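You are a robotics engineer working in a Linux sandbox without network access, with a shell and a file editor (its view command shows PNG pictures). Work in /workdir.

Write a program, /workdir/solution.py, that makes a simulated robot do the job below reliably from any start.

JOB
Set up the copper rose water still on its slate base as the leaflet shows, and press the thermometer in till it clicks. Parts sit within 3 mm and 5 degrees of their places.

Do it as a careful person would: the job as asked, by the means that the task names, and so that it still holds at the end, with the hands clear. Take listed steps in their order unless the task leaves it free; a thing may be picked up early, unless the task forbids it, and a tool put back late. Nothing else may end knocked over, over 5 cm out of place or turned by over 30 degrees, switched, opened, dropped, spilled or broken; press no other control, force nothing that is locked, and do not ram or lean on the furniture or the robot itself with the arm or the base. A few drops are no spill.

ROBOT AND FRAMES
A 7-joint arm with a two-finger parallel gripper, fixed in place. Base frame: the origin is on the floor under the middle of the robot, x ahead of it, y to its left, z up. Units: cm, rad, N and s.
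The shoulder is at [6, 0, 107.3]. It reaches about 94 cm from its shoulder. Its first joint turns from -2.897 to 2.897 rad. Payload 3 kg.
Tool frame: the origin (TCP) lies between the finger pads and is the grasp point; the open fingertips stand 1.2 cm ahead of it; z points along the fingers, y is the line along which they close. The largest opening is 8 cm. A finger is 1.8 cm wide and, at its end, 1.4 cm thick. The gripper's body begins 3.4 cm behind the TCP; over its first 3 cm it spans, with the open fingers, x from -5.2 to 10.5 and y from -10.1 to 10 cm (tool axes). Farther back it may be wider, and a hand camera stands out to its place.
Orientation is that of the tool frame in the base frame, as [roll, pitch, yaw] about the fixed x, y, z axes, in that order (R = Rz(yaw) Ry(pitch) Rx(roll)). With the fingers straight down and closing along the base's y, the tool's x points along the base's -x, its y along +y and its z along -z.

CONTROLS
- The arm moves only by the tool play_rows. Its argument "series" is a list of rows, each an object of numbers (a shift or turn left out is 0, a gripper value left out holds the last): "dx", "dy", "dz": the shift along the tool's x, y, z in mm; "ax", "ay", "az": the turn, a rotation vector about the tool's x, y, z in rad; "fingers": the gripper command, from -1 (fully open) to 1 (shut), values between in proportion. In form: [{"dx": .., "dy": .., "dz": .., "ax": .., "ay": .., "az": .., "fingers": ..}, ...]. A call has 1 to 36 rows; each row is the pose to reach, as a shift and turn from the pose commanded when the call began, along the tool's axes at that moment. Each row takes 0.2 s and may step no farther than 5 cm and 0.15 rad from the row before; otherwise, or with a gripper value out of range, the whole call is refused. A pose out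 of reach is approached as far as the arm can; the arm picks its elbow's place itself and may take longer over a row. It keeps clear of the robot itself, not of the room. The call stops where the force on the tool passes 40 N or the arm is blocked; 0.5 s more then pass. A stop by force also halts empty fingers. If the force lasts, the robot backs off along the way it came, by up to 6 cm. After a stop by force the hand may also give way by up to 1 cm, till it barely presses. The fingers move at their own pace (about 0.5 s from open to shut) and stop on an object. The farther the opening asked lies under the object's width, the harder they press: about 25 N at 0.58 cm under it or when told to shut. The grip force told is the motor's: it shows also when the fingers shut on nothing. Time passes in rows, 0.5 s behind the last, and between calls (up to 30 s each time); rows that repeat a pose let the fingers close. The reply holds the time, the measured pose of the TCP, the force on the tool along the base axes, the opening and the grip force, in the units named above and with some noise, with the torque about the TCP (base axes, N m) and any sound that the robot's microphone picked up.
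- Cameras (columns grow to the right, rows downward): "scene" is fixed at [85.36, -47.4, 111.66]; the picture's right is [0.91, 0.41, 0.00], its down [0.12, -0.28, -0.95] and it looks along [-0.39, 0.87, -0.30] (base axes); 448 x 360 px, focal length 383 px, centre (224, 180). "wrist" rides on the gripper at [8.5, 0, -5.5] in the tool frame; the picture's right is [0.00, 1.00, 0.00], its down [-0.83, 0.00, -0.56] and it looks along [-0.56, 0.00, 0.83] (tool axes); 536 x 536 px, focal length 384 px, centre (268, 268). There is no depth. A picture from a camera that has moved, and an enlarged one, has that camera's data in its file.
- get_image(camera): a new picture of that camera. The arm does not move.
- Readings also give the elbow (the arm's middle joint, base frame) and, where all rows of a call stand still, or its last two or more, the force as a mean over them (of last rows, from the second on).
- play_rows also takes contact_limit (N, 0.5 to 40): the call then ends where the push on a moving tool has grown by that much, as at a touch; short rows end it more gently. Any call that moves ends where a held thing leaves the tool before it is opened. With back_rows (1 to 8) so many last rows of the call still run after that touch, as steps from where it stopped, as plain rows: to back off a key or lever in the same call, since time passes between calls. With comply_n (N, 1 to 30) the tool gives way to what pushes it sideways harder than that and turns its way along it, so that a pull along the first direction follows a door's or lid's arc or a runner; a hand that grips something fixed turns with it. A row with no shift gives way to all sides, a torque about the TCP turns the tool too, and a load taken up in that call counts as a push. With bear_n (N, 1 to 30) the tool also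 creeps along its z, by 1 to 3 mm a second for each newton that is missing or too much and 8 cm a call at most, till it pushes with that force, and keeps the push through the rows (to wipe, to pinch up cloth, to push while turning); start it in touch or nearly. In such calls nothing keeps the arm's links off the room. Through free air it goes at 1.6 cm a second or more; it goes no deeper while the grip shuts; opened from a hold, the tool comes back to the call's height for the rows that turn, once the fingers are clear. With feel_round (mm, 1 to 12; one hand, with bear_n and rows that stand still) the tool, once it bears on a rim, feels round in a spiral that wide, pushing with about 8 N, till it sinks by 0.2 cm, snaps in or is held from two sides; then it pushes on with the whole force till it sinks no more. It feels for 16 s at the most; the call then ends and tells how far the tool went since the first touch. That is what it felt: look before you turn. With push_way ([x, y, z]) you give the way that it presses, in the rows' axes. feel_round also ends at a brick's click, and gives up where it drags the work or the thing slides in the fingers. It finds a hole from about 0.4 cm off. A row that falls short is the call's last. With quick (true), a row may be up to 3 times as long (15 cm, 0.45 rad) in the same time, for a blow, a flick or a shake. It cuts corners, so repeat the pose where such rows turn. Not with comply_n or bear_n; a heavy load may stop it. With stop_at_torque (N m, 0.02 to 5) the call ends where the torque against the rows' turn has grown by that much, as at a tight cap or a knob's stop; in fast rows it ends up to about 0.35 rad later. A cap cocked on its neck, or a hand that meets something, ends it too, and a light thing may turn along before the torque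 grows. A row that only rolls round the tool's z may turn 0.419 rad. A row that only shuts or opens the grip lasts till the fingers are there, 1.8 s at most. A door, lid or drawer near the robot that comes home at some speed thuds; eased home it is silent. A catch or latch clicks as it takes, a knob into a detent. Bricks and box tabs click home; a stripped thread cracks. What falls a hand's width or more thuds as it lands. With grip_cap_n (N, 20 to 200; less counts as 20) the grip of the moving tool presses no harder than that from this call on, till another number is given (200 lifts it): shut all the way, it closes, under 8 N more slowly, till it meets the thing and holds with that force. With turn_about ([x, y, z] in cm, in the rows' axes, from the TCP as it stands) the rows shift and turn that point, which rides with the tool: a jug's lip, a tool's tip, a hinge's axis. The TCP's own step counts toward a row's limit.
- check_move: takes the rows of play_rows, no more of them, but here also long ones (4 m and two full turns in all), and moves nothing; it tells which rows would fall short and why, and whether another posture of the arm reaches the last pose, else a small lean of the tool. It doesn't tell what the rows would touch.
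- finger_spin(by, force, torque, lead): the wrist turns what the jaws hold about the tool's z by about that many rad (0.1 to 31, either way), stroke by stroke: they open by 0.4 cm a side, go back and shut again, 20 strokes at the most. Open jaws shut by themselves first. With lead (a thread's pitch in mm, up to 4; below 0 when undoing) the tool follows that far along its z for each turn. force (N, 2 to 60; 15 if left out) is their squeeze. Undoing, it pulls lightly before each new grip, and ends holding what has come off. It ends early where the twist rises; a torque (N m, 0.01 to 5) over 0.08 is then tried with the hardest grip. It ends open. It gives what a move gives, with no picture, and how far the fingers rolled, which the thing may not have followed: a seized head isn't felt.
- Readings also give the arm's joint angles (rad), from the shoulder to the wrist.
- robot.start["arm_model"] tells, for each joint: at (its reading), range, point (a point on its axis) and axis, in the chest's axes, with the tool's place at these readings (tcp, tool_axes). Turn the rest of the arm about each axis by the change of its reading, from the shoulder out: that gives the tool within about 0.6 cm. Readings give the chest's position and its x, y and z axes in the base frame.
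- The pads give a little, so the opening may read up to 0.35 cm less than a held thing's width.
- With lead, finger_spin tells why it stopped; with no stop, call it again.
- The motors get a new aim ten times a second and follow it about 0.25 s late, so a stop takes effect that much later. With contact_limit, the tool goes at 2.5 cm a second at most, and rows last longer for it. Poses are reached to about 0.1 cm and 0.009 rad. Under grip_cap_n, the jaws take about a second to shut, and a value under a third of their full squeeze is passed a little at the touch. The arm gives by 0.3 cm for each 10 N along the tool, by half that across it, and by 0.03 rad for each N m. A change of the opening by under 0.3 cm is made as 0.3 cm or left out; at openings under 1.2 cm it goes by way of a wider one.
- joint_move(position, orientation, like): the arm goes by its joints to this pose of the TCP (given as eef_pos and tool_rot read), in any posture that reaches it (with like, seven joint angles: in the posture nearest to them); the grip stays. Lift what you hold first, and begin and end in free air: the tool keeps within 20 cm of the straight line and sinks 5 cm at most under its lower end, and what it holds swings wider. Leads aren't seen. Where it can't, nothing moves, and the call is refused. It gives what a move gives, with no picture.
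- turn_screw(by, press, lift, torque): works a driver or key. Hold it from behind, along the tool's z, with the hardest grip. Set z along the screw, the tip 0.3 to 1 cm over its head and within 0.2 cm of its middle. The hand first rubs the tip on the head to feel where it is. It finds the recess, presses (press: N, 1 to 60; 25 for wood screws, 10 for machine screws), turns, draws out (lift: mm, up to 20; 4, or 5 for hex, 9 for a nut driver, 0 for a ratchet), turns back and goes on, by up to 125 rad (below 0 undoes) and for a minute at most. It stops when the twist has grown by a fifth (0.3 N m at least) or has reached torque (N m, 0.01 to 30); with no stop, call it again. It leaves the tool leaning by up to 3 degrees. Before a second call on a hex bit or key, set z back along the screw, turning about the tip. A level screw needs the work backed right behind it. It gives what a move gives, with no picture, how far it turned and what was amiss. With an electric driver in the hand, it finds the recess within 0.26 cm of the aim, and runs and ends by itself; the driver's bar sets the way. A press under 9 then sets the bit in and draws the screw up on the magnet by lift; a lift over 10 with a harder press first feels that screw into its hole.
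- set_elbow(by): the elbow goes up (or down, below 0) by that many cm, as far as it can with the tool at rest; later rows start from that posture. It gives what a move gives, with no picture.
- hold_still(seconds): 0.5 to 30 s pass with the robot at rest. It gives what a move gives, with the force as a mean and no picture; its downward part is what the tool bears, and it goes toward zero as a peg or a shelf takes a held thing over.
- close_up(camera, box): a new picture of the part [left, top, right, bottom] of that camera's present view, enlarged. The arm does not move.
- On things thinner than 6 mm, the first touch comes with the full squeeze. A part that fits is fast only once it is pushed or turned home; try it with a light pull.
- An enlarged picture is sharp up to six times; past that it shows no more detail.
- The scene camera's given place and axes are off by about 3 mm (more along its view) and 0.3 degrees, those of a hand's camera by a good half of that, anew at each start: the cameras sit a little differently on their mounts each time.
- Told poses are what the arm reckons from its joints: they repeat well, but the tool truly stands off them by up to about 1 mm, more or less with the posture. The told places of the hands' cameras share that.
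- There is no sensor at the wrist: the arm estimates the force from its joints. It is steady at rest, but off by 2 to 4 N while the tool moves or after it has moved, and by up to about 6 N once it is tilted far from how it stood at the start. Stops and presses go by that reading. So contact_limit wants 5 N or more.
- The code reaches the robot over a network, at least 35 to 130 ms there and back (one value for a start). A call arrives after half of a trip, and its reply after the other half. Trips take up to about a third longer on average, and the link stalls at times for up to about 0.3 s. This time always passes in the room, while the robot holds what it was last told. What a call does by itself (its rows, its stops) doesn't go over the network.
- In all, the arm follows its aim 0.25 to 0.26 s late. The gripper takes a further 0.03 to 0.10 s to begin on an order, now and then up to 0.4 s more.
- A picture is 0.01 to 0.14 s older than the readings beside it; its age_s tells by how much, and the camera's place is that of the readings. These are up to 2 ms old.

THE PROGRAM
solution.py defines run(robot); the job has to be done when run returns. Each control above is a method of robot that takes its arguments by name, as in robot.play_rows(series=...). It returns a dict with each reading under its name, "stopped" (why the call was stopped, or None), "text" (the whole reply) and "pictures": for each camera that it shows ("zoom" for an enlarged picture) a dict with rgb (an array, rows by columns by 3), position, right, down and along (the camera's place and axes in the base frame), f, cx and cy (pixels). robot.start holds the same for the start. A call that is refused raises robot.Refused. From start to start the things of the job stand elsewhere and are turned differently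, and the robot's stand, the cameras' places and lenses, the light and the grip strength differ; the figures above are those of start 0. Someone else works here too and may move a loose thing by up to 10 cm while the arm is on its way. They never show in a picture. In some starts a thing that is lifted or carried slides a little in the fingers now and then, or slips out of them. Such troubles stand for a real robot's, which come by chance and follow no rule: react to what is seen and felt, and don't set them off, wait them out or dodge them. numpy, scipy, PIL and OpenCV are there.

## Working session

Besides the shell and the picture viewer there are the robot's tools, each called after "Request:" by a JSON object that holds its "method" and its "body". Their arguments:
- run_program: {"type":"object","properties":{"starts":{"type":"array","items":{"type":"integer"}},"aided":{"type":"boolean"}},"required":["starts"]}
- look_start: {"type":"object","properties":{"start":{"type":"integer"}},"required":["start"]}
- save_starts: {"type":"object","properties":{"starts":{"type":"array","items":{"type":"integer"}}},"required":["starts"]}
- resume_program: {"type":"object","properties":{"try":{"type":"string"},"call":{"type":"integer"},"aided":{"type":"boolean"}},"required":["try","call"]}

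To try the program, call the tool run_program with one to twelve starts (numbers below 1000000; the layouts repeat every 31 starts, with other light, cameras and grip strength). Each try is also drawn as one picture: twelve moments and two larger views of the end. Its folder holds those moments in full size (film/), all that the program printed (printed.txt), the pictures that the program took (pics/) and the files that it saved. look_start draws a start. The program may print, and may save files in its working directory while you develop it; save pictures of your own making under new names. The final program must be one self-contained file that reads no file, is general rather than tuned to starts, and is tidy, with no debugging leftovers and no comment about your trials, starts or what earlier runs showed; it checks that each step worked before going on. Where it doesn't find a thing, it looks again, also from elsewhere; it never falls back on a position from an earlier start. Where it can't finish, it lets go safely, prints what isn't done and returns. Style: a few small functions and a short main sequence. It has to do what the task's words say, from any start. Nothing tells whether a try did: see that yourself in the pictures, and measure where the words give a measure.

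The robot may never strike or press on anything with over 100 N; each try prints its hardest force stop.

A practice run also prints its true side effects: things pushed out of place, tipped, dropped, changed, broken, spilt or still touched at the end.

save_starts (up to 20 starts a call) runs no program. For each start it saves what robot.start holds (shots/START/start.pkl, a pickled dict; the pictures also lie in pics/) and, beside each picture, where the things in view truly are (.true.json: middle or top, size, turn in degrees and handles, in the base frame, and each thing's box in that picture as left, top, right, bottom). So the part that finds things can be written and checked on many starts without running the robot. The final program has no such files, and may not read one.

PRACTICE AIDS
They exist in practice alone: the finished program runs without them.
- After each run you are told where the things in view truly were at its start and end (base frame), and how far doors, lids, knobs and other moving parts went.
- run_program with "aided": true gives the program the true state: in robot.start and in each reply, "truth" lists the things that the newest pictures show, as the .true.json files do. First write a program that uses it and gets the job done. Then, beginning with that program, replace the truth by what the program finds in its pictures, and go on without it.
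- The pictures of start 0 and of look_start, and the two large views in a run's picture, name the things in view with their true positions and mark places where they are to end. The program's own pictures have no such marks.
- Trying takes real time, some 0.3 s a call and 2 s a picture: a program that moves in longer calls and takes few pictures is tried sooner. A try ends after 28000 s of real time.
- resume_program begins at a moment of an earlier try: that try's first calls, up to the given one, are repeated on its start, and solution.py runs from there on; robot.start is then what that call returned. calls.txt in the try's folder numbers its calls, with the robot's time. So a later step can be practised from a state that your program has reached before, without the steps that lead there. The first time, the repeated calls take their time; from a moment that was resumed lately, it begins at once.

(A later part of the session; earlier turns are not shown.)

```bash
cd /workdir && cat src/20_vision.py src/50_find.py
```

```text
# ----------------------------------------------------------------------------------------- seeing


class Picture:
    """A picture of the hand camera, with the tool's pose and opening at that moment."""

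    def __init__(self, data, tool, opening, mount):
        self.told = np.eye(4)
        self.told[:3] = np.column_stack([data[k] for k in ("right", "down", "along", "position")])
        self.camera = self.told @ mount
        self.tool, self.opening = tool, opening
        self.focal, self.centre = data["f"], np.array([data["cx"], data["cy"]]) - 0.5
        self.rgb = cv2.GaussianBlur(np.float32(data["rgb"]), (0, 0), 0.8)
        self.maps = {}

    def pixels(self, points):
        local = (points - self.camera[:3, 3]) @ self.camera[:3, :3]
        return self.centre + self.focal * local[..., :2] / np.maximum(local[..., 2:], 1.0)

    def covers(self, pixels, border=4):
        return np.all((pixels > border) & (pixels < np.array(self.rgb.shape[1::-1]) - border), -1)

    def scale(self, point):
        """Pixels per cm at this point."""
        return self.focal / max((point - self.camera[:3, 3]) @ self.camera[:3, 2], 1.0)

    def edges(self, blur=0):
        """Per pixel, the edge's doubled direction as a vector, of length near 1 on a clear edge."""
        if not self.maps:
            gx, gy = (cv2.Sobel(self.rgb, -1, *d, scale=1 / 8) for d in ((1, 0), (0, 1)))
            xx, yy, xy = (gx * gx).sum(2), (gy * gy).sum(2), (gx * gy).sum(2)
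            floor = (0.6 + 0.012 * self.rgb.mean(2)) ** 2 + 0.4 * cv2.GaussianBlur(xx + yy, (0, 0), 2.5)
            self.maps[0] = np.dstack([xx - yy, 2 * xy]) / (xx + yy + floor)[..., None]
        if blur not in self.maps:
            self.maps[blur] = cv2.GaussianBlur(self.maps[0], (0, 0), blur)
        return self.maps[blur]


def sample(image, pixels):
    return cv2.remap(image, np.float32(pixels), None, cv2.INTER_LINEAR)


def lathe_edges(body, eye):
    """Points, tangents and outward normals of a lathe's creases and silhouette, as seen from eye."""
    eye = apply(inv(body.frame), eye)
    r, z = body.profile.T
    slope = unit(np.diff(body.profile, axis=0))
    nr, nz = slope[:, 1], -slope[:, 0]
    away, towards = np.hypot(*eye[:2]) + 1e-9, np.arctan2(eye[1], eye[0])
    lead = nz * (eye[2] - z[:-1]) - nr * r[:-1]
    rows = []
    for k in np.flatnonzero((r > 0) & (body.drawn == "all")):
        angle = np.linspace(0, 2 * np.pi, int(16 + 10 * r[k]), endpoint=False) + k
        before, after = max(k - 1, 0), min(k, len(slope) - 1)
        if before != after and slope[before] @ slope[after] > 0.79:
            facing = [nr[j] * away * np.cos(angle - towards) + lead[j] > 0 for j in (before, after)]
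            angle = angle[facing[0] != facing[1]]
        normal = unit(np.array([nr[before] + nr[after], nz[before] + nz[after]]))
        rows += [(a, r[k], z[k], 0, 1, 0, *normal) for a in angle]
    for k in np.flatnonzero(np.abs(lead) < np.abs(nr) * away):
        spread = np.arccos(-lead[k] / (nr[k] * away))
        count = int(np.hypot(r[k + 1] - r[k], z[k + 1] - z[k]) / 0.3)
        for share in (np.arange(count) + 0.5) / max(count, 1):
            place = body.profile[k] + share * (body.profile[k + 1] - body.profile[k])
            rows += [(towards + s * spread, *place, slope[k, 0], 0, slope[k, 1], nr[k], nz[k]) for s in (-1, 1)]
    angle, r, z, out, around, up, nr, nz = np.reshape(rows, (-1, 8)).T
    c, s = np.cos(angle), np.sin(angle)
    turn = body.frame[:3, :3].T
    return (apply(body.frame, np.c_[r * c, r * s, z]), np.c_[out * c - around * s, out * s + around * c, up] @ turn,
            np.c_[nr * c, nr * s, nz] @ turn)


def behind_lathe(body, points, eye):
    """Which of the points this lathe hides from eye."""
    points, eye = apply(inv(body.frame), points), apply(inv(body.frame), eye)
    ray = eye - points
    rise = np.where(np.abs(ray[:, 2:]) < 1e-4, 1e-4, ray[:, 2:])
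    (r, z), (dr, dz) = body.profile[:-1].T, np.diff(body.profile, axis=0).T
    first, more = (z - points[:, 2:]) / rise, dz / rise
    x, y = points[:, :1] + first * ray[:, :1], points[:, 1:2] + first * ray[:, 1:2]
    dx, dy = more * ray[:, :1], more * ray[:, 1:2]
    a, b, c = dx * dx + dy * dy - dr * dr + 1e-12, x * dx + y * dy - r * dr, x * x + y * y - r * r
    square = b * b - a * c
    share = (np.multiply.outer([-1, 1], np.sqrt(np.abs(square))) - b) / a
    way = first + share * more
    return ((square > 0) & (share >= 0) & (share <= 1) & (way > 0) & (way < 1)).any((0, 2))


FINGER_BOXES = np.array([[[-1.0, 0.0, -0.7], [1.0, 1.5, 1.3]], [[-1.1, 0.7, -1.5], [1.1, 2.1, -0.5]],
                         [[-1.2, 1.1, -3.5], [1.2, 2.8, -1.3]]])


def behind_fingers(picture, points):
    """Which of the points (base frame) the fingers hide."""
    points, eye = apply(inv(picture.tool), points), apply(inv(picture.tool), picture.camera[:3, 3])
    hidden = np.zeros(len(points), bool)
    for side in ([1, 1, 1], [1, -1, 1]):
        for box in (FINGER_BOXES + [0, picture.opening / 2 - 0.05, 0]) * side:
            way = (box[:, None] - points) / (eye - points + 1e-9)
            hidden |= np.maximum(way.min(0).max(1), 0) < way.max(0).min(1)
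    return hidden


def in_view(picture, points):
    return picture.covers(picture.pixels(points)) & ~behind_fingers(picture, points)


def outline(picture, shape, frame, others=(), cropped=True):
    """The edge points (own frame) of a shape at this pose that the picture shows, and their normals there.

    others are (shape, pose) pairs that may stand in the way.
    """
    eye = apply(inv(frame), picture.camera[:3, 3])
    points, tangents, normals = map(np.vstack, zip(*[lathe_edges(b, eye) for b in shape if b.drawn]))
    lifted = apply(frame, points + 0.03 * normals)
    shown = in_view(picture, lifted) | (not cropped)
    for bodies, place in ((shape, frame), *others):
        local, eye = apply(inv(place), lifted), apply(inv(place), picture.camera[:3, 3])
        for body in bodies:
            shown[shown] = ~behind_lathe(body, local[shown], eye)
    points, tangents = points[shown], tangents[shown]
    along = unit(picture.pixels(apply(frame, points + 0.01 * tangents)) - picture.pixels(apply(frame, points)))
    return points, along[:, ::-1] * [1, -1]


def agreement(picture, frame, points, normals, steps, blur=0):
    """For each nudge of the pose, how well the outline lies on the picture's edges (-1 to 1)."""
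    if not len(points):
        return np.zeros(len(steps))
    turned = points @ Rotation.from_rotvec(steps[:, 3:]).as_matrix().transpose(0, 2, 1) if steps[:, 3:].any() else points
    found = sample(picture.edges(blur), picture.pixels(apply(frame, turned + steps[:, None, :3])))
    nx, ny = normals.T
    return (found[..., 0] @ (nx * nx - ny * ny) + found[..., 1] @ (2 * nx * ny)) / len(points)


def misfit(picture, frame, points, normals, reach):
    """For each outline point: the way to the nearest edge (px), its weight, and its change per cm of shift."""
    places = apply(frame, points)
    pixels = picture.pixels(places)
    offsets = np.arange(-2 * reach - 2, 2 * reach + 2.1) / 2
    strip = sample(picture.rgb, pixels[:, None] + offsets[:, None] * normals[:, None])
    strength = np.linalg.norm(strip[:, 2:] - strip[:, :-2], axis=2)
    left, middle, right = strength[:, :-2], strength[:, 1:-1], strength[:, 2:]
    merit = ((middle > left) & (middle >= right)) * np.sqrt(middle) * np.exp(-(offsets[2:-2] / reach) ** 2)
    best = np.arange(len(points)), merit.argmax(1)
    left, middle, right = left[best], middle[best], right[best]
    way = offsets[2:-2][best[1]] + 0.25 * (left - right) / np.minimum(left + right - 2 * middle, -1e-6)
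    floor = 1.2 + 0.02 * strip.mean((1, 2))
    weight = (merit[best] > 0) * middle ** 4 / (middle ** 4 + floor ** 4)
    change = np.stack([((picture.pixels(places + 0.01 * e) - pixels) * normals).sum(1) / 0.01 for e in np.eye(3)], 1)
    return np.clip(way, -reach, reach), weight / (1 + (3 * way / reach) ** 2), change


def leverage(frame, places, change):
    """The change of each misfit with a nudge of frame that carries these places (base frame) along."""
    return np.c_[change @ frame[:3, :3], np.cross(places - frame[:3, 3], change) @ frame[:3, :3]]


def refine(pictures, shape, frame, spread, others=()):
    """The pose that fits best near frame, and its score. spread is the play of each of the six nudges."""
    total = np.zeros(6)
    for reach in (4, 3, 2, 2):
        normal, pull = np.eye(6), -total
        outlines = [outline(picture, shape, frame, others) for picture in pictures]
        for picture, (points, normals) in zip(pictures, outlines):
            if len(points):
                way, weight, change = misfit(picture, frame, points, normals, reach)
                rows = leverage(frame, apply(frame, points), change) * spread
                normal, pull = normal + 0.3 * (rows.T * weight) @ rows, pull + 0.3 * (rows.T * weight) @ way
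        step = np.linalg.solve(normal, pull)
        frame, total = nudged(frame, step * spread), total + step
    counts = [len(points) for points, _ in outlines]
    scores = [agreement(picture, frame, *edges, np.zeros((1, 6)))[0] for picture, edges in zip(pictures, outlines)]
    return frame, np.dot(scores, counts) / max(sum(counts), 30)


def fit(pictures, shape, frame, spread, others=(), starts=3):
    """Searches within +-spread (six nudges) of frame. Returns the best pose and its score."""
    spread, random = np.array(spread, float), np.random.default_rng(0)
    outlines = [outline(picture, shape, frame, others) for picture in pictures]
    outlines = [(p[::len(p) // 200 + 1], n[::len(p) // 200 + 1]) for p, n in outlines]
    scale = max(picture.scale(frame[:3, 3]) for picture in pictures)
    size = max(np.linalg.norm(apply(b.frame, np.insert(b.profile, 1, 0, 1)), axis=1).max() for b in shape)
    pixels = scale * np.array([1, 1, 1, size, size, size])
    steps, width = random.uniform(-1, 1, (3000, 6)) * spread, spread
    for _ in range(4):
        cell = np.prod(np.maximum(2 * width * pixels / 3, 1)) / 3000
        grain = 3 * max(cell, 1) ** (1 / max(np.sum(width * pixels > 1.5), 1))
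        blur = 0 if grain < 3.5 else int(grain / 2 + 0.5)
        scores = sum(len(p) * agreement(picture, frame, p, n, steps, blur) for picture, (p, n) in zip(pictures, outlines))
        leaders = []
        while len(leaders) < (starts if blur == 0 else 12) and scores.max() > -np.inf:
            leaders.append(steps[scores.argmax()])
            scores[np.abs((steps - leaders[-1]) * pixels).max(1) < grain] = -np.inf
        if blur == 0:
            break
        width = np.minimum(spread, 1.2 * grain / pixels)
        steps = np.clip(np.repeat(leaders, 400, 0) + random.uniform(-1, 1, (400 * len(leaders), 6)) * width, -spread, spread)
    return best_of(refine(pictures, shape, nudged(frame, step), spread, others) for step in leaders[:starts])


def search(pictures, shape, frames, shifts, spread=(.3, .3, .03, .01, .01, .05), room=None, others=()):
    """The best fit (pose, score) of a shape among these shifts of any of the frames.

    room tells for points how far they are from where the shape's middle can't be.
    """
    middle, peaks = middle_of(shape), []
    for frame in frames:
        kept = shifts[room(apply(frame, middle) + shifts) > 0.8] if room else shifts
        steps, total, count = np.c_[kept @ frame[:3, :3], 0 * kept], np.zeros(len(kept)), np.zeros(len(kept))
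        for picture in pictures:
            seen = in_view(picture, apply(frame, middle) + kept)
            if seen.any():
                points, normals = outline(picture, shape, frame, cropped=False)
                chosen = np.random.default_rng(0).permutation(len(points))[:70]
                total[seen] += agreement(picture, frame, points[chosen], normals[chosen], steps[seen], 1.3)
                count += seen
        if count.any():
            merit = total / (count + 0.5)
            peaks.append((merit.max(), nudged(frame, steps[merit.argmax()])))
    peaks = sorted(peaks, key=lambda peak: -peak[0])[:8 + len(peaks) // 100]
    return best_of(refine(pictures, shape, frame, np.array(spread), others) for _, frame in peaks)


def level(reach, rises=(0,)):
    """Shifts to search: sideways by up to reach, at each of the rises."""
    return grid(*[np.linspace(-reach, reach, int(reach / 0.18) + 2)] * 2, rises)


def best_of(results):
    return max(results, key=lambda result: result[1], default=(None, 0))


def calibrate(pictures, shape, frame):
    """Pictures of one upright shape from several sides tell its pose and how the camera sits on its mount."""
    spread, normal, pull = np.array([1, 1, .02, 0, 0, .05, .2, .2, .2, .004, .004, .004]), np.eye(12), np.zeros(12)
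    for picture in pictures:
        seen, _ = fit([picture], shape, frame, [.7, .7, .5, .005, .005, .015], starts=6)
        points, normals = outline(picture, shape, seen)
        way, weight, change = misfit(picture, seen, points, normals, 2)
        places = apply(frame, points)
        way += ((picture.pixels(apply(seen, points)) - picture.pixels(places)) * normals).sum(1)
        rows = np.c_[leverage(frame, places, change), -leverage(picture.camera, places, change)] * spread
        normal, pull = normal + 0.1 * (rows.T * weight) @ rows, pull + 0.1 * (rows.T * weight) @ way
    step = np.linalg.solve(normal, pull) * spread
    return nudged(frame, step[:6]), nudged(np.eye(4), step[6:])

# --------------------------------------------------------------------------------- finding things

SURE, LIKELY, PRESENT = 0.44, 0.33, 0.2       # scores of a fit
ENOUGH = {"pipe": 0.2, "wick": 0.3, "coil": 0.27}       # the parts with few clear edges score less
EASIEST_FIRST = ("pipe", "ring", "boiler", "lid", "helmet", "pot", "column", "tripod", "bottle", "funnel", "coil",
                 "burner", "basket", "sieve", "thermometer", "wick")


def tiles(centre, radius):
    """Points 10 cm apart that cover the table's top up to radius from centre."""
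    line = np.arange(-np.ceil(radius / 10 - 0.5), radius / 10 + 0.5) * 10
    return grid(centre[0] + line, centre[1] + line, [TABLE])


def play(name, frame, shift):
    """The six nudges that are open to a part that rests at frame."""
    if lean_of(frame) > 0.3:
        return np.array([shift, shift, shift, 0.2 * shift, 0.2 * shift, 0.2 * shift * (name in TURNS)])
    return np.array([shift, shift, 0.05, 0.015, 0.015, 0.15 * shift * (name in TURNS)])


def find_slate(hand, bench):
    """Looks round for the slate, then from four sides at it, which also calibrates the camera."""
    start = bearing(hand.tool[:3, 3])
    for side in start + np.array([0, 0.7, -0.7, 1.3, -1.3, 0.35, -0.35, 1.0, -1.0]):
        spot = apply(pose(SHOULDER * [1, 1, 0], (0, 0, np.clip(side, -2.2, 2.2))), (56, 0, TABLE))
        frames = [pose((x, y, SLATE_TOP)) for x, y, _ in tiles(spot, 25)]
        rings, score = search([look_at(hand, bench, spot, 44)], [lathe(body.profile) for body in SLATE[:2]], frames, level(5))
        if score > 0.5:
            turns = [rings @ pose(turn=(0, 0, angle)) @ pose((TOWER, 0, 0)) for angle in np.arange(0, 2 * np.pi, 0.02)]
            slate, score = search([look_at(hand, bench, rings[:3, 3], 42)], SLATE[2:], turns, level(0.2))
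            if score > 0.4:
                break
    else:
        raise Trouble("the slate is nowhere to be seen")
    bench.poses["slate"] = pose((*slate[:2, 3], SLATE_TOP), (0, 0, yaw_of(slate)))
    bench.poses["leaflet"] = bench.poses["slate"] @ pose((0, 12, -1.8))
    pictures = [look_at(hand, bench, slate[:3, 3], 33, roll, 0) for roll in (-1.5, 3.1, 1.5, 0)]
    bench.poses["slate"], hand.mount = calibrate(pictures, SLATE, bench.poses["slate"])


def free_room(bench, but):
    """A function that tells how far points are, seen from above, from the table's edge and the known things."""
    taken = cKDTree(np.vstack([apply(place, SKINS[name][::3])[:, :2] for name, place in bench.poses.items() if name != but]))

    def room(points, most=1.0):
        x, y, _ = apply(inv(bench.poses["slate"]), points).T
        return np.min([65 - np.abs(x), y + 25.5, 38 - y, taken.query(points[:, :2], distance_upper_bound=most)[0].clip(0, most)], 0)
    return room


def find_upright(pictures, bench, name):
    """The best fit of a part that stands on the table or waits in its holder."""
    shape, slate, room, found = SHAPES[name], bench.poses["slate"], free_room(bench, name), []
    frames = [pose(spot) for spot in tiles(slate[:3, 3], 65)]
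    if name == "tripod":
        ring, score = search(pictures, shape[:1], frames, level(5), room=room)
        found.append(search(pictures, shape, [ring @ pose(turn=(0, 0, a)) for a in np.arange(0, 2.1, 0.07) if score], level(0.4)))
    elif name != "pipe":
        found.append(search(pictures, shape, frames, level(5), room=room))
    if name in HOLDERS:
        found.append(search(pictures, shape, [slate @ pose(HOLDERS[name])], level(0.3)))
    return best_of(found)


def find_tumbled(pictures, bench, name, spot):
    """The best fit of a part that rests near spot any way up, perhaps on something."""
    shape, frames = SHAPES[name], []
    step = 0.45 / np.linalg.norm(SKINS[name] - middle_of(shape), axis=1).max()
    for tilt in RESTS.get(name) or grid([0], np.arange(0, np.pi + step / 2, step), [0]):
        count = 2 * np.pi / step * (1 if name in TURNS else abs(np.sin(tilt[1])))
        frames += turned(resting(name, pose(turn=tilt), spot), int(count) + 1, spot)
    on_table = spot[2] < TABLE + 0.3 and free_room(bench, name)(spot[None], 5)[0] > 4.5
    return search(pictures, shape, frames, level(2.4, [0] if on_table else np.arange(0, 3.1, 0.6)),
                  [.3, .3, .3, .1, .1, .1 * (name in TURNS)], others=bench.near(pose(spot), name))


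def strays(pictures, bench):
    """Spots on the table where the pictures show sharp detail that is no known thing: the plainest first."""
    slate, xs, ys = bench.poses["slate"], np.arange(-63.5, 63.5, 0.25), np.arange(-23.3, 42, 0.25)
    spots, sums = apply(slate, grid(xs, ys, [TABLE - SLATE_TOP])), np.zeros((len(ys), len(xs), 2))
    known = np.vstack([apply(place, SKINS[name]) for name, place in bench.poses.items()])
    known = known[np.any(np.abs(apply(inv(slate), known) + UP) > [13.8, 6.1, 1.05], 1)]       # all but the slate's top
    for picture in pictures:
        free, pixels = np.ones(picture.rgb.shape[:2], np.float32), picture.pixels(known)
        free[tuple(pixels[picture.covers(pixels, 0)].astype(int).T[::-1])] = 0
        free = cv2.erode(free, np.ones((int(1.7 * picture.focal / (picture.camera[2, 3] - TABLE)) | 1,) * 2))
        smooth = cv2.GaussianBlur(picture.rgb, (0, 0), 1.5)
        sharp = np.linalg.norm(picture.rgb - smooth, axis=2) > 2.1 + 0.017 * smooth.mean(2)
        seen = (in_view(picture, spots) & in_view(picture, spots + 2 * UP)).reshape(len(ys), -1, 1)
        sums += seen * sample(np.dstack([sharp * free, free]), picture.pixels(spots).reshape(len(ys), -1, 2))
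    sharp, free = cv2.GaussianBlur(sums, (0, 0), 5).reshape(-1, 2).T
    merit, found = sharp / (free + 0.5), []
    while len(found) < 4 and merit.max() > 0.08:
        found.append(spots[merit.argmax()])
        merit[np.linalg.norm(spots - found[-1], axis=1) < 4] = 0
    return found


def hunt(hand, bench, spots):
    """Looks closely at the spots, from three sides, until the missing parts are found."""
    fits = []
    for spot in spots:
        if bench.missing():
            pictures = [look_at(hand, bench, spot + 2 * UP, 28, *view) for view in ((-1.1, 0), (0.1, -0.45), (1.3, 0))]
            name, frame, score = max(((name, *find_tumbled(pictures, bench, name, spot)) for name in bench.missing()),
                                     key=lambda found: found[2])
            fits.append((name, frame, score))
            if score > SURE:
                bench.poses[name] = frame
    for name, frame, score in sorted(fits, key=lambda found: -found[2]):
        if score > min(LIKELY, ENOUGH.get(name, 1)):
            bench.poses.setdefault(name, frame)


def survey(hand, bench):
    """Looks over the whole table for the leaflet and for every part whose place is not known."""
    slate = bench.poses["slate"]
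    for xs, ys, distance in (((-39, -13, 13, 39), (-14, 12), 40), ((-46, -23, 0, 23, 46), (-18, 1, 20), 33)):
        if bench.missing():
            spots = [(x, y, 0) for k, y in enumerate(ys) for x in xs[::(-1) ** k]]
            pictures = [look_at(hand, bench, spot, distance) for spot in apply(slate, spots)]
            turns = [slate @ pose((0, 24, -1.8), (0, 0, angle)) for angle in np.arange(-0.4, 0.41, 0.025)]
            bench.poses["leaflet"], _ = search(pictures, LEAFLET, turns, level(14))
            for needed in (SURE, LIKELY):
                for name in sorted(bench.missing(), key=EASIEST_FIRST.index):
                    frame, score = find_upright(pictures, bench, name)
                    if score > min(needed, ENOUGH.get(name, 1)):
                        bench.poses[name] = frame
            hunt(hand, bench, strays(pictures, bench))


def find_again(hand, bench, name):
    """Looks for a part below where it was last, round about there, on its seat, and then over the whole table."""
    if name in bench.poses:
        last = apply(bench.poses.pop(name), middle_of(SHAPES[name]))
        below = np.r_[last[:2], TABLE]
        spots = [below, *strays([look_at(hand, bench, below, 38, roll) for roll in (-0.7, 0.7)], bench)]
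        if KIT[name].on in ("slate", *bench.done):
            spots.append(seat_of(bench, name)[:3, 3])
        hunt(hand, bench, sorted(spots, key=lambda spot: np.linalg.norm(spot - last)))
    survey(hand, bench)
    if name not in bench.poses:
        raise Trouble(f"the {KIT[name].title} is nowhere to be seen")


def gone(picture, bench, name):
    """Whether the picture shows a part's place without the part."""
    shape, frame = SHAPES[name], bench.poses[name]
    others = bench.near(frame, name)
    shown = len(outline(picture, shape, frame, others)[0]) / len(outline(picture, shape, frame, cropped=False)[0])
    return shown > 0.7 and refine([picture], shape, frame, play(name, frame, 0.2), others)[1] < PRESENT


def look_over(hand, bench, name):
    """Makes sure that a part and the loose parts round it are where they are thought to be."""
    if name not in bench.poses:
        find_again(hand, bench, name)
    spot = apply(bench.poses[name], middle_of(SHAPES[name]))
    picture = look_at(hand, bench, spot, 34)
    loose = [other for other in KIT if other in bench.poses and other not in bench.done]
    for other in [other for other in loose if np.hypot(*(bench.poses[other][:3, 3] - spot)[:2]) < 22 and gone(picture, bench, other)]:
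        find_again(hand, bench, other)


def review(hand, bench):
    """Takes the uppermost parts of the still off the list of those done, if they have been knocked away."""
    for left in (True, False):
        for name in [name for name in reversed(bench.done) if (name in LEFT) == left]:
            if not gone(look_at(hand, bench, apply(bench.poses[name], middle_of(SHAPES[name])), 30), bench, name):
                break
            bench.done.remove(name)
```

```bash
cd /workdir && cat dev/p1.py dev/e7.py dev/log.py dev/load.py build.sh dev/ed.py; ls runs | tail -30
```

```text
exec(open('/workdir/dev/top.py').read().split("if __name__")[0])
import sys
def bench_of(i):
    S,t=start(i); b=Bench(); T=true_pose(t['swan neck pipe']); T[2,3]=75.8; b.poses['slate']=T@pose((.27,10.47,0))
    for n,l in LONG.items():
        if l not in t: print(i,'missing',n); continue
        x=t[l]; F=true_pose(x)
        if x['tilt']>10:
            h=max(bd.profile[:,1].max() for bd in SHAPES[n]); a={5:-2.3,29:1.,26:2.4}[i]
            F=pose(x['centre'][:2]+[74+(2.64 if n=='coil' else 2.04*np.cos(1.075)+.45*np.sin(1.075))],(0,0,a))@pose(turn=(0,np.radians(x['tilt']),0))@pose((0,0,-h/2))
        elif n not in TURNS: F=pose(F[:3,3],(0,0,bearing(F[:3,3])))
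        b.poses[n]=F
    ys=[apply(inv(b.poses['slate']),p[:3,3]) for n,p in b.poses.items()]
    b.poses['leaflet']=b.poses['slate']@pose((0,max([20]+[q[1]+6 for q in ys if abs(q[0])<18]),-1.8))
    if any(abs(q[0])>=18 and abs(q[0])<26 and q[1]>15 for q in ys): b.poses['leaflet']=b.poses['leaflet']@pose((0,8,0))
    return b
if __name__=='__main__':
  for i in range(int(sys.argv[1]),31,2):
    b=bench_of(i); line=''; t0=time.time()
    for n in KIT:
        if n not in b.poses: b.poses[n]=seat_of(b,n); continue
        seat=seat_of(b,n); g=choose_grip(b,n,seats_of(b,n),KIT[n].holds[:1]); gaps=b.gauge(n)
        c=np.inf if g is None else awkwardness(n,b.poses[n],g,gaps)+best_seat(n,seats_of(b,n),g,gaps)[0]
        if g is None: line+=' ASIDE(%s)'%bool(choose_grip(b,n,spare_seats(b,n,0),KIT[n].holds))
        tilt=np.degrees(np.pi-lean_of(g.part)) if g is not None else 0
        if c>8 or tilt>25: line+=' %s(r%.0f) c%.0f t%.0f;'%(n,np.hypot(*(b.poses[n][:2,3]-SHOULDER[:2])),c,tilt)
        b.poses[n]=seat
    print(i,line,'%.0fs'%(time.time()-t0),flush=True)
import traceback, sys
T0 = time.time(); NOTE = []; G = globals()
def say(*a): NOTE.append(' '.join(map(str, a)))
def wrap(f):
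    old = G[f.__name__[2:]]; G[f.__name__[2:]] = lambda *a, **k: f(old, *a, **k)
def tr(hand, name):
    x = [x for x in hand.robot.truth or [] if x['name'] == LONG[name]]
    return x[0] if x else None
def centre(name, F):
    P = SKINS[name]; return apply(F, (P.min(0) + P.max(0)) / 2 * [0, 0, 1] + 0)
def err(hand, name, F):
    x = tr(hand, name)
    if x and name == 'tripod' and x['tilt'] < 5: x = dict(x, centre=true_pose(x)[:3, 3] + [0, 0, 6.15])
    return 'lean %.1f' % np.degrees(lean_of(F)) if x is None else 'e%s t%s/%.1f' % ((centre(name, F) - x['centre']).round(2), x['tilt'], np.degrees(lean_of(F)))
HAND = []
@wrap
def w_see(f, hand, bench, name, frame, spread):
    hand.robot.tag = 'see ' + name; F, s = f(hand, bench, name, frame, spread); hand.robot.log[-1].update(guess=frame, fit=F, poses=dict(bench.poses), done=list(bench.done), mount=hand.mount); hand.robot.tag = ''
    say(' see#%d %.2f d%s' % (len(hand.robot.log), s, (F - frame)[:3, 3].round(2)), err(hand, name, F)); return F, s
@wrap
def w_check_grip(f, hand):
    hand.robot.tag = 'grip ' + hand.held; g = hand.grip.part
    try: f(hand)
    finally:
        hand.robot.log[-1].update(guess=hand.tool @ g, fit=hand.tool @ hand.grip.part, hold=tuple(hand.grip.hold), mount=hand.mount); hand.robot.tag = ''
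        d = hand.grip.part @ inv(g)
        say(' grip#%d w%.2f d%s%s' % (len(hand.robot.log), hand.opening, d[:3, 3].round(2), turn_of(d).round(2)), err(hand, hand.held, hand.tool @ hand.grip.part))
@wrap
def w_lower(f, hand, seat, depth):
    f(hand, seat, depth); say(' lower#%d h%.2f' % (len(hand.robot.log), above(hand, seat)), 'touch' if hand.reply['stopped'] else '')
@wrap
def w_choose_grip(f, bench, name, seats, holds):
    t = time.time(); g = f(bench, name, seats, holds)
    say(' plan lean %.0f->%.0f' % (np.degrees(lean_of(bench.poses[name])), np.degrees(lean_of(seats[0]))), 'none' if g is None else 'tilt %.0f hold %.1f pick %.1f seat %.1f' % (180 - np.degrees(lean_of(g.part)), g.hold.height,
        awkwardness(name, bench.poses[name], g, bench.gauge(name)), best_seat(name, seats, g, bench.gauge(name))[0]), '%.0fs' % (time.time() - t)); return g
@wrap
def w_fit_part(f, hand, bench, name):
    HAND[:] = [hand]; say(name, '#%d' % len(hand.robot.log), 't%.0f/%.0f' % (hand.reply['clock'], time.time() - T0)); hand.robot.log[-1].update(poses=dict(bench.poses), done=list(bench.done), mount=hand.mount); f(hand, bench, name)
@wrap
def w_free_hand(f, hand, bench):
    say(' TROUBLE#%d' % len(hand.robot.log), sys.exc_info()[1]); f(hand, bench)
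@wrap
def w_survey(f, hand, bench):
    HAND[:] = [hand]; m = bench.missing()
    if m: say(' SURVEY#%d' % len(hand.robot.log), m if len(m) < 16 else '')
    f(hand, bench)
@wrap
def w_find_tumbled(f, pictures, bench, name, spot):
    t = time.time(); F, s = f(pictures, bench, name, spot); hand = HAND[0]
    hand.robot.log[-1].setdefault('hunts', []).append(dict(name=name, spot=spot, fit=F, score=s, poses=dict(bench.poses), mount=hand.mount))
    say(' HUNT#%d' % len(hand.robot.log), name, spot.round(1), '%.2f' % s, '' if F is None else err(hand, name, F), '%.0fs' % (time.time() - t)); return F, s
@wrap
def w_review(f, hand, bench):
    d = list(bench.done); f(hand, bench)
    if d != bench.done: say(' UNDONE', set(d) - set(bench.done))
@wrap
def w_press_in(f, hand, bench):
    n = len(hand.robot.log); seat = pose(seat_of(bench, hand.held)[:3, 3], (0, 0, yaw_of(hand.tool @ hand.grip.part))); goal = seat @ inv(hand.grip.part)
    try: f(hand, bench)
    finally: say(' press', *['%s%s F%.0f%s;' % ({k[0]: v for k, v in e['kw'].items() if k in ('bear_n', 'feel_round')} or '', (e['state']['eef_pos'] - goal[:3, 3]).round(2), e['state']['ft_force'][2], ' SNAP' * ('heard' in e['text'])) for e in hand.robot.log[n + 2:]])
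def traced(robot, body):
    robot = robot if isinstance(robot, Tap) else Tap(robot)
    try: body(robot)
    except BaseException: say(traceback.format_exc()); print(traceback.format_exc()[-600:])
    robot.save(); open('note.txt', 'w').write('\n'.join(NOTE) + '\n'); print('calls', len(robot.log), 'time %.0f' % (time.time() - T0))
_run = run
def run(robot): traced(robot, _run)
import pickle, time, json
np.set_printoptions(precision=2, suppress=True, linewidth=200)
LONG = dict(zip(['burner','wick','ring','boiler','sieve','column','basket','helmet','bottle','funnel','tripod','pot','coil','lid','pipe','thermometer'],
 ['spirit burner','wick holder','stove ring','copper boiler','sieve plate','copper column','petal basket','copper helmet','rose water bottle','steel funnel','tripod','cooler pot','cooling coil','cooler lid','swan neck pipe','dial thermometer']))
def true_pose(x):
    c = np.array([*x['centre'][:2], x['foot_top_z'][0]]); a = np.radians(x['yaw'])
    F = pose(c, (0, 0, a))
    if x['name'] == 'tripod': F = F @ pose((0, -0.47, 0))
    return F
class Tap:
    """dev only: records every call"""
    def __init__(s, robot):
        s._r = robot; s.start = robot.start; s.Refused = robot.Refused; s.log = []; s.tag = ''; s.last = robot.start; s.truth = robot.start.get('truth')
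    def __getattr__(s, name):
        f = getattr(s._r, name)
        def call(**kw):
            r = f(**kw)
            if 'eef_pos' in r: s.last = r
            if r.get('truth'): s.truth = r['truth']
            e = dict(n=len(s.log) + 1, name=name, tag=s.tag, kw={k: v for k, v in kw.items() if k != 'series'}, rows=len(kw.get('series', [])), truth=r.get('truth') if r['pictures'] else None,
                     state={k: v for k, v in s.last.items() if k not in ('pictures', 'truth', 'text', 'arm_model')}, text=r['text'])
            for p in r['pictures'].values(): e['pic'] = {k: v for k, v in p.items() if k != 'rgb'}
            s.log.append(e)
            return r
        return call
    def save(s): pickle.dump(s.log, open('log.pkl', 'wb'))
import glob as _g
for _f in sorted(_g.glob('/workdir/src/*.py')) + ['/workdir/dev/viz.py']:
    exec(compile(open(_f).read(), _f, 'exec'))
#!/bin/bash
# usage: build.sh [dev files...]
cd /workdir; cat src/*.py "$@" > solution.py; python3 -m py_compile solution.py && echo built $(wc -l < solution.py)
"""tiny edit helper: sub(file, old, new), between(file, a, b, new)"""
import glob
def path(k): return glob.glob('/workdir/src/%s*' % k)[0] if '/' not in k else '/workdir/' + k
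def sub(k, old, new, n=1):
    s = open(path(k)).read(); assert s.count(old) >= 1, (k, old); assert n != 1 or s.count(old) == 1, (k, old, s.count(old))
    open(path(k), 'w').write(s.replace(old, new))
def cut(k, a, b, new):
    s = open(path(k)).read(); i = s.index(a); j = s.index(b, i + 1) if b else len(s)
    open(path(k), 'w').write(s[:i] + new + s[j:])
006_start18
007_start18
008_start23
008_start26
009_start16
009_start5
010_start13
010_start25
010_start26
010_start29
010_start4
010_start9
011_start9
012_start9
013_start13
013_start4
013_start9
014_start13
014_start4
014_start9
015_start0
015_start1
015_start10
015_start2
015_start3
015_start6
015_start7
015_start8
016_start7
017_start7
```

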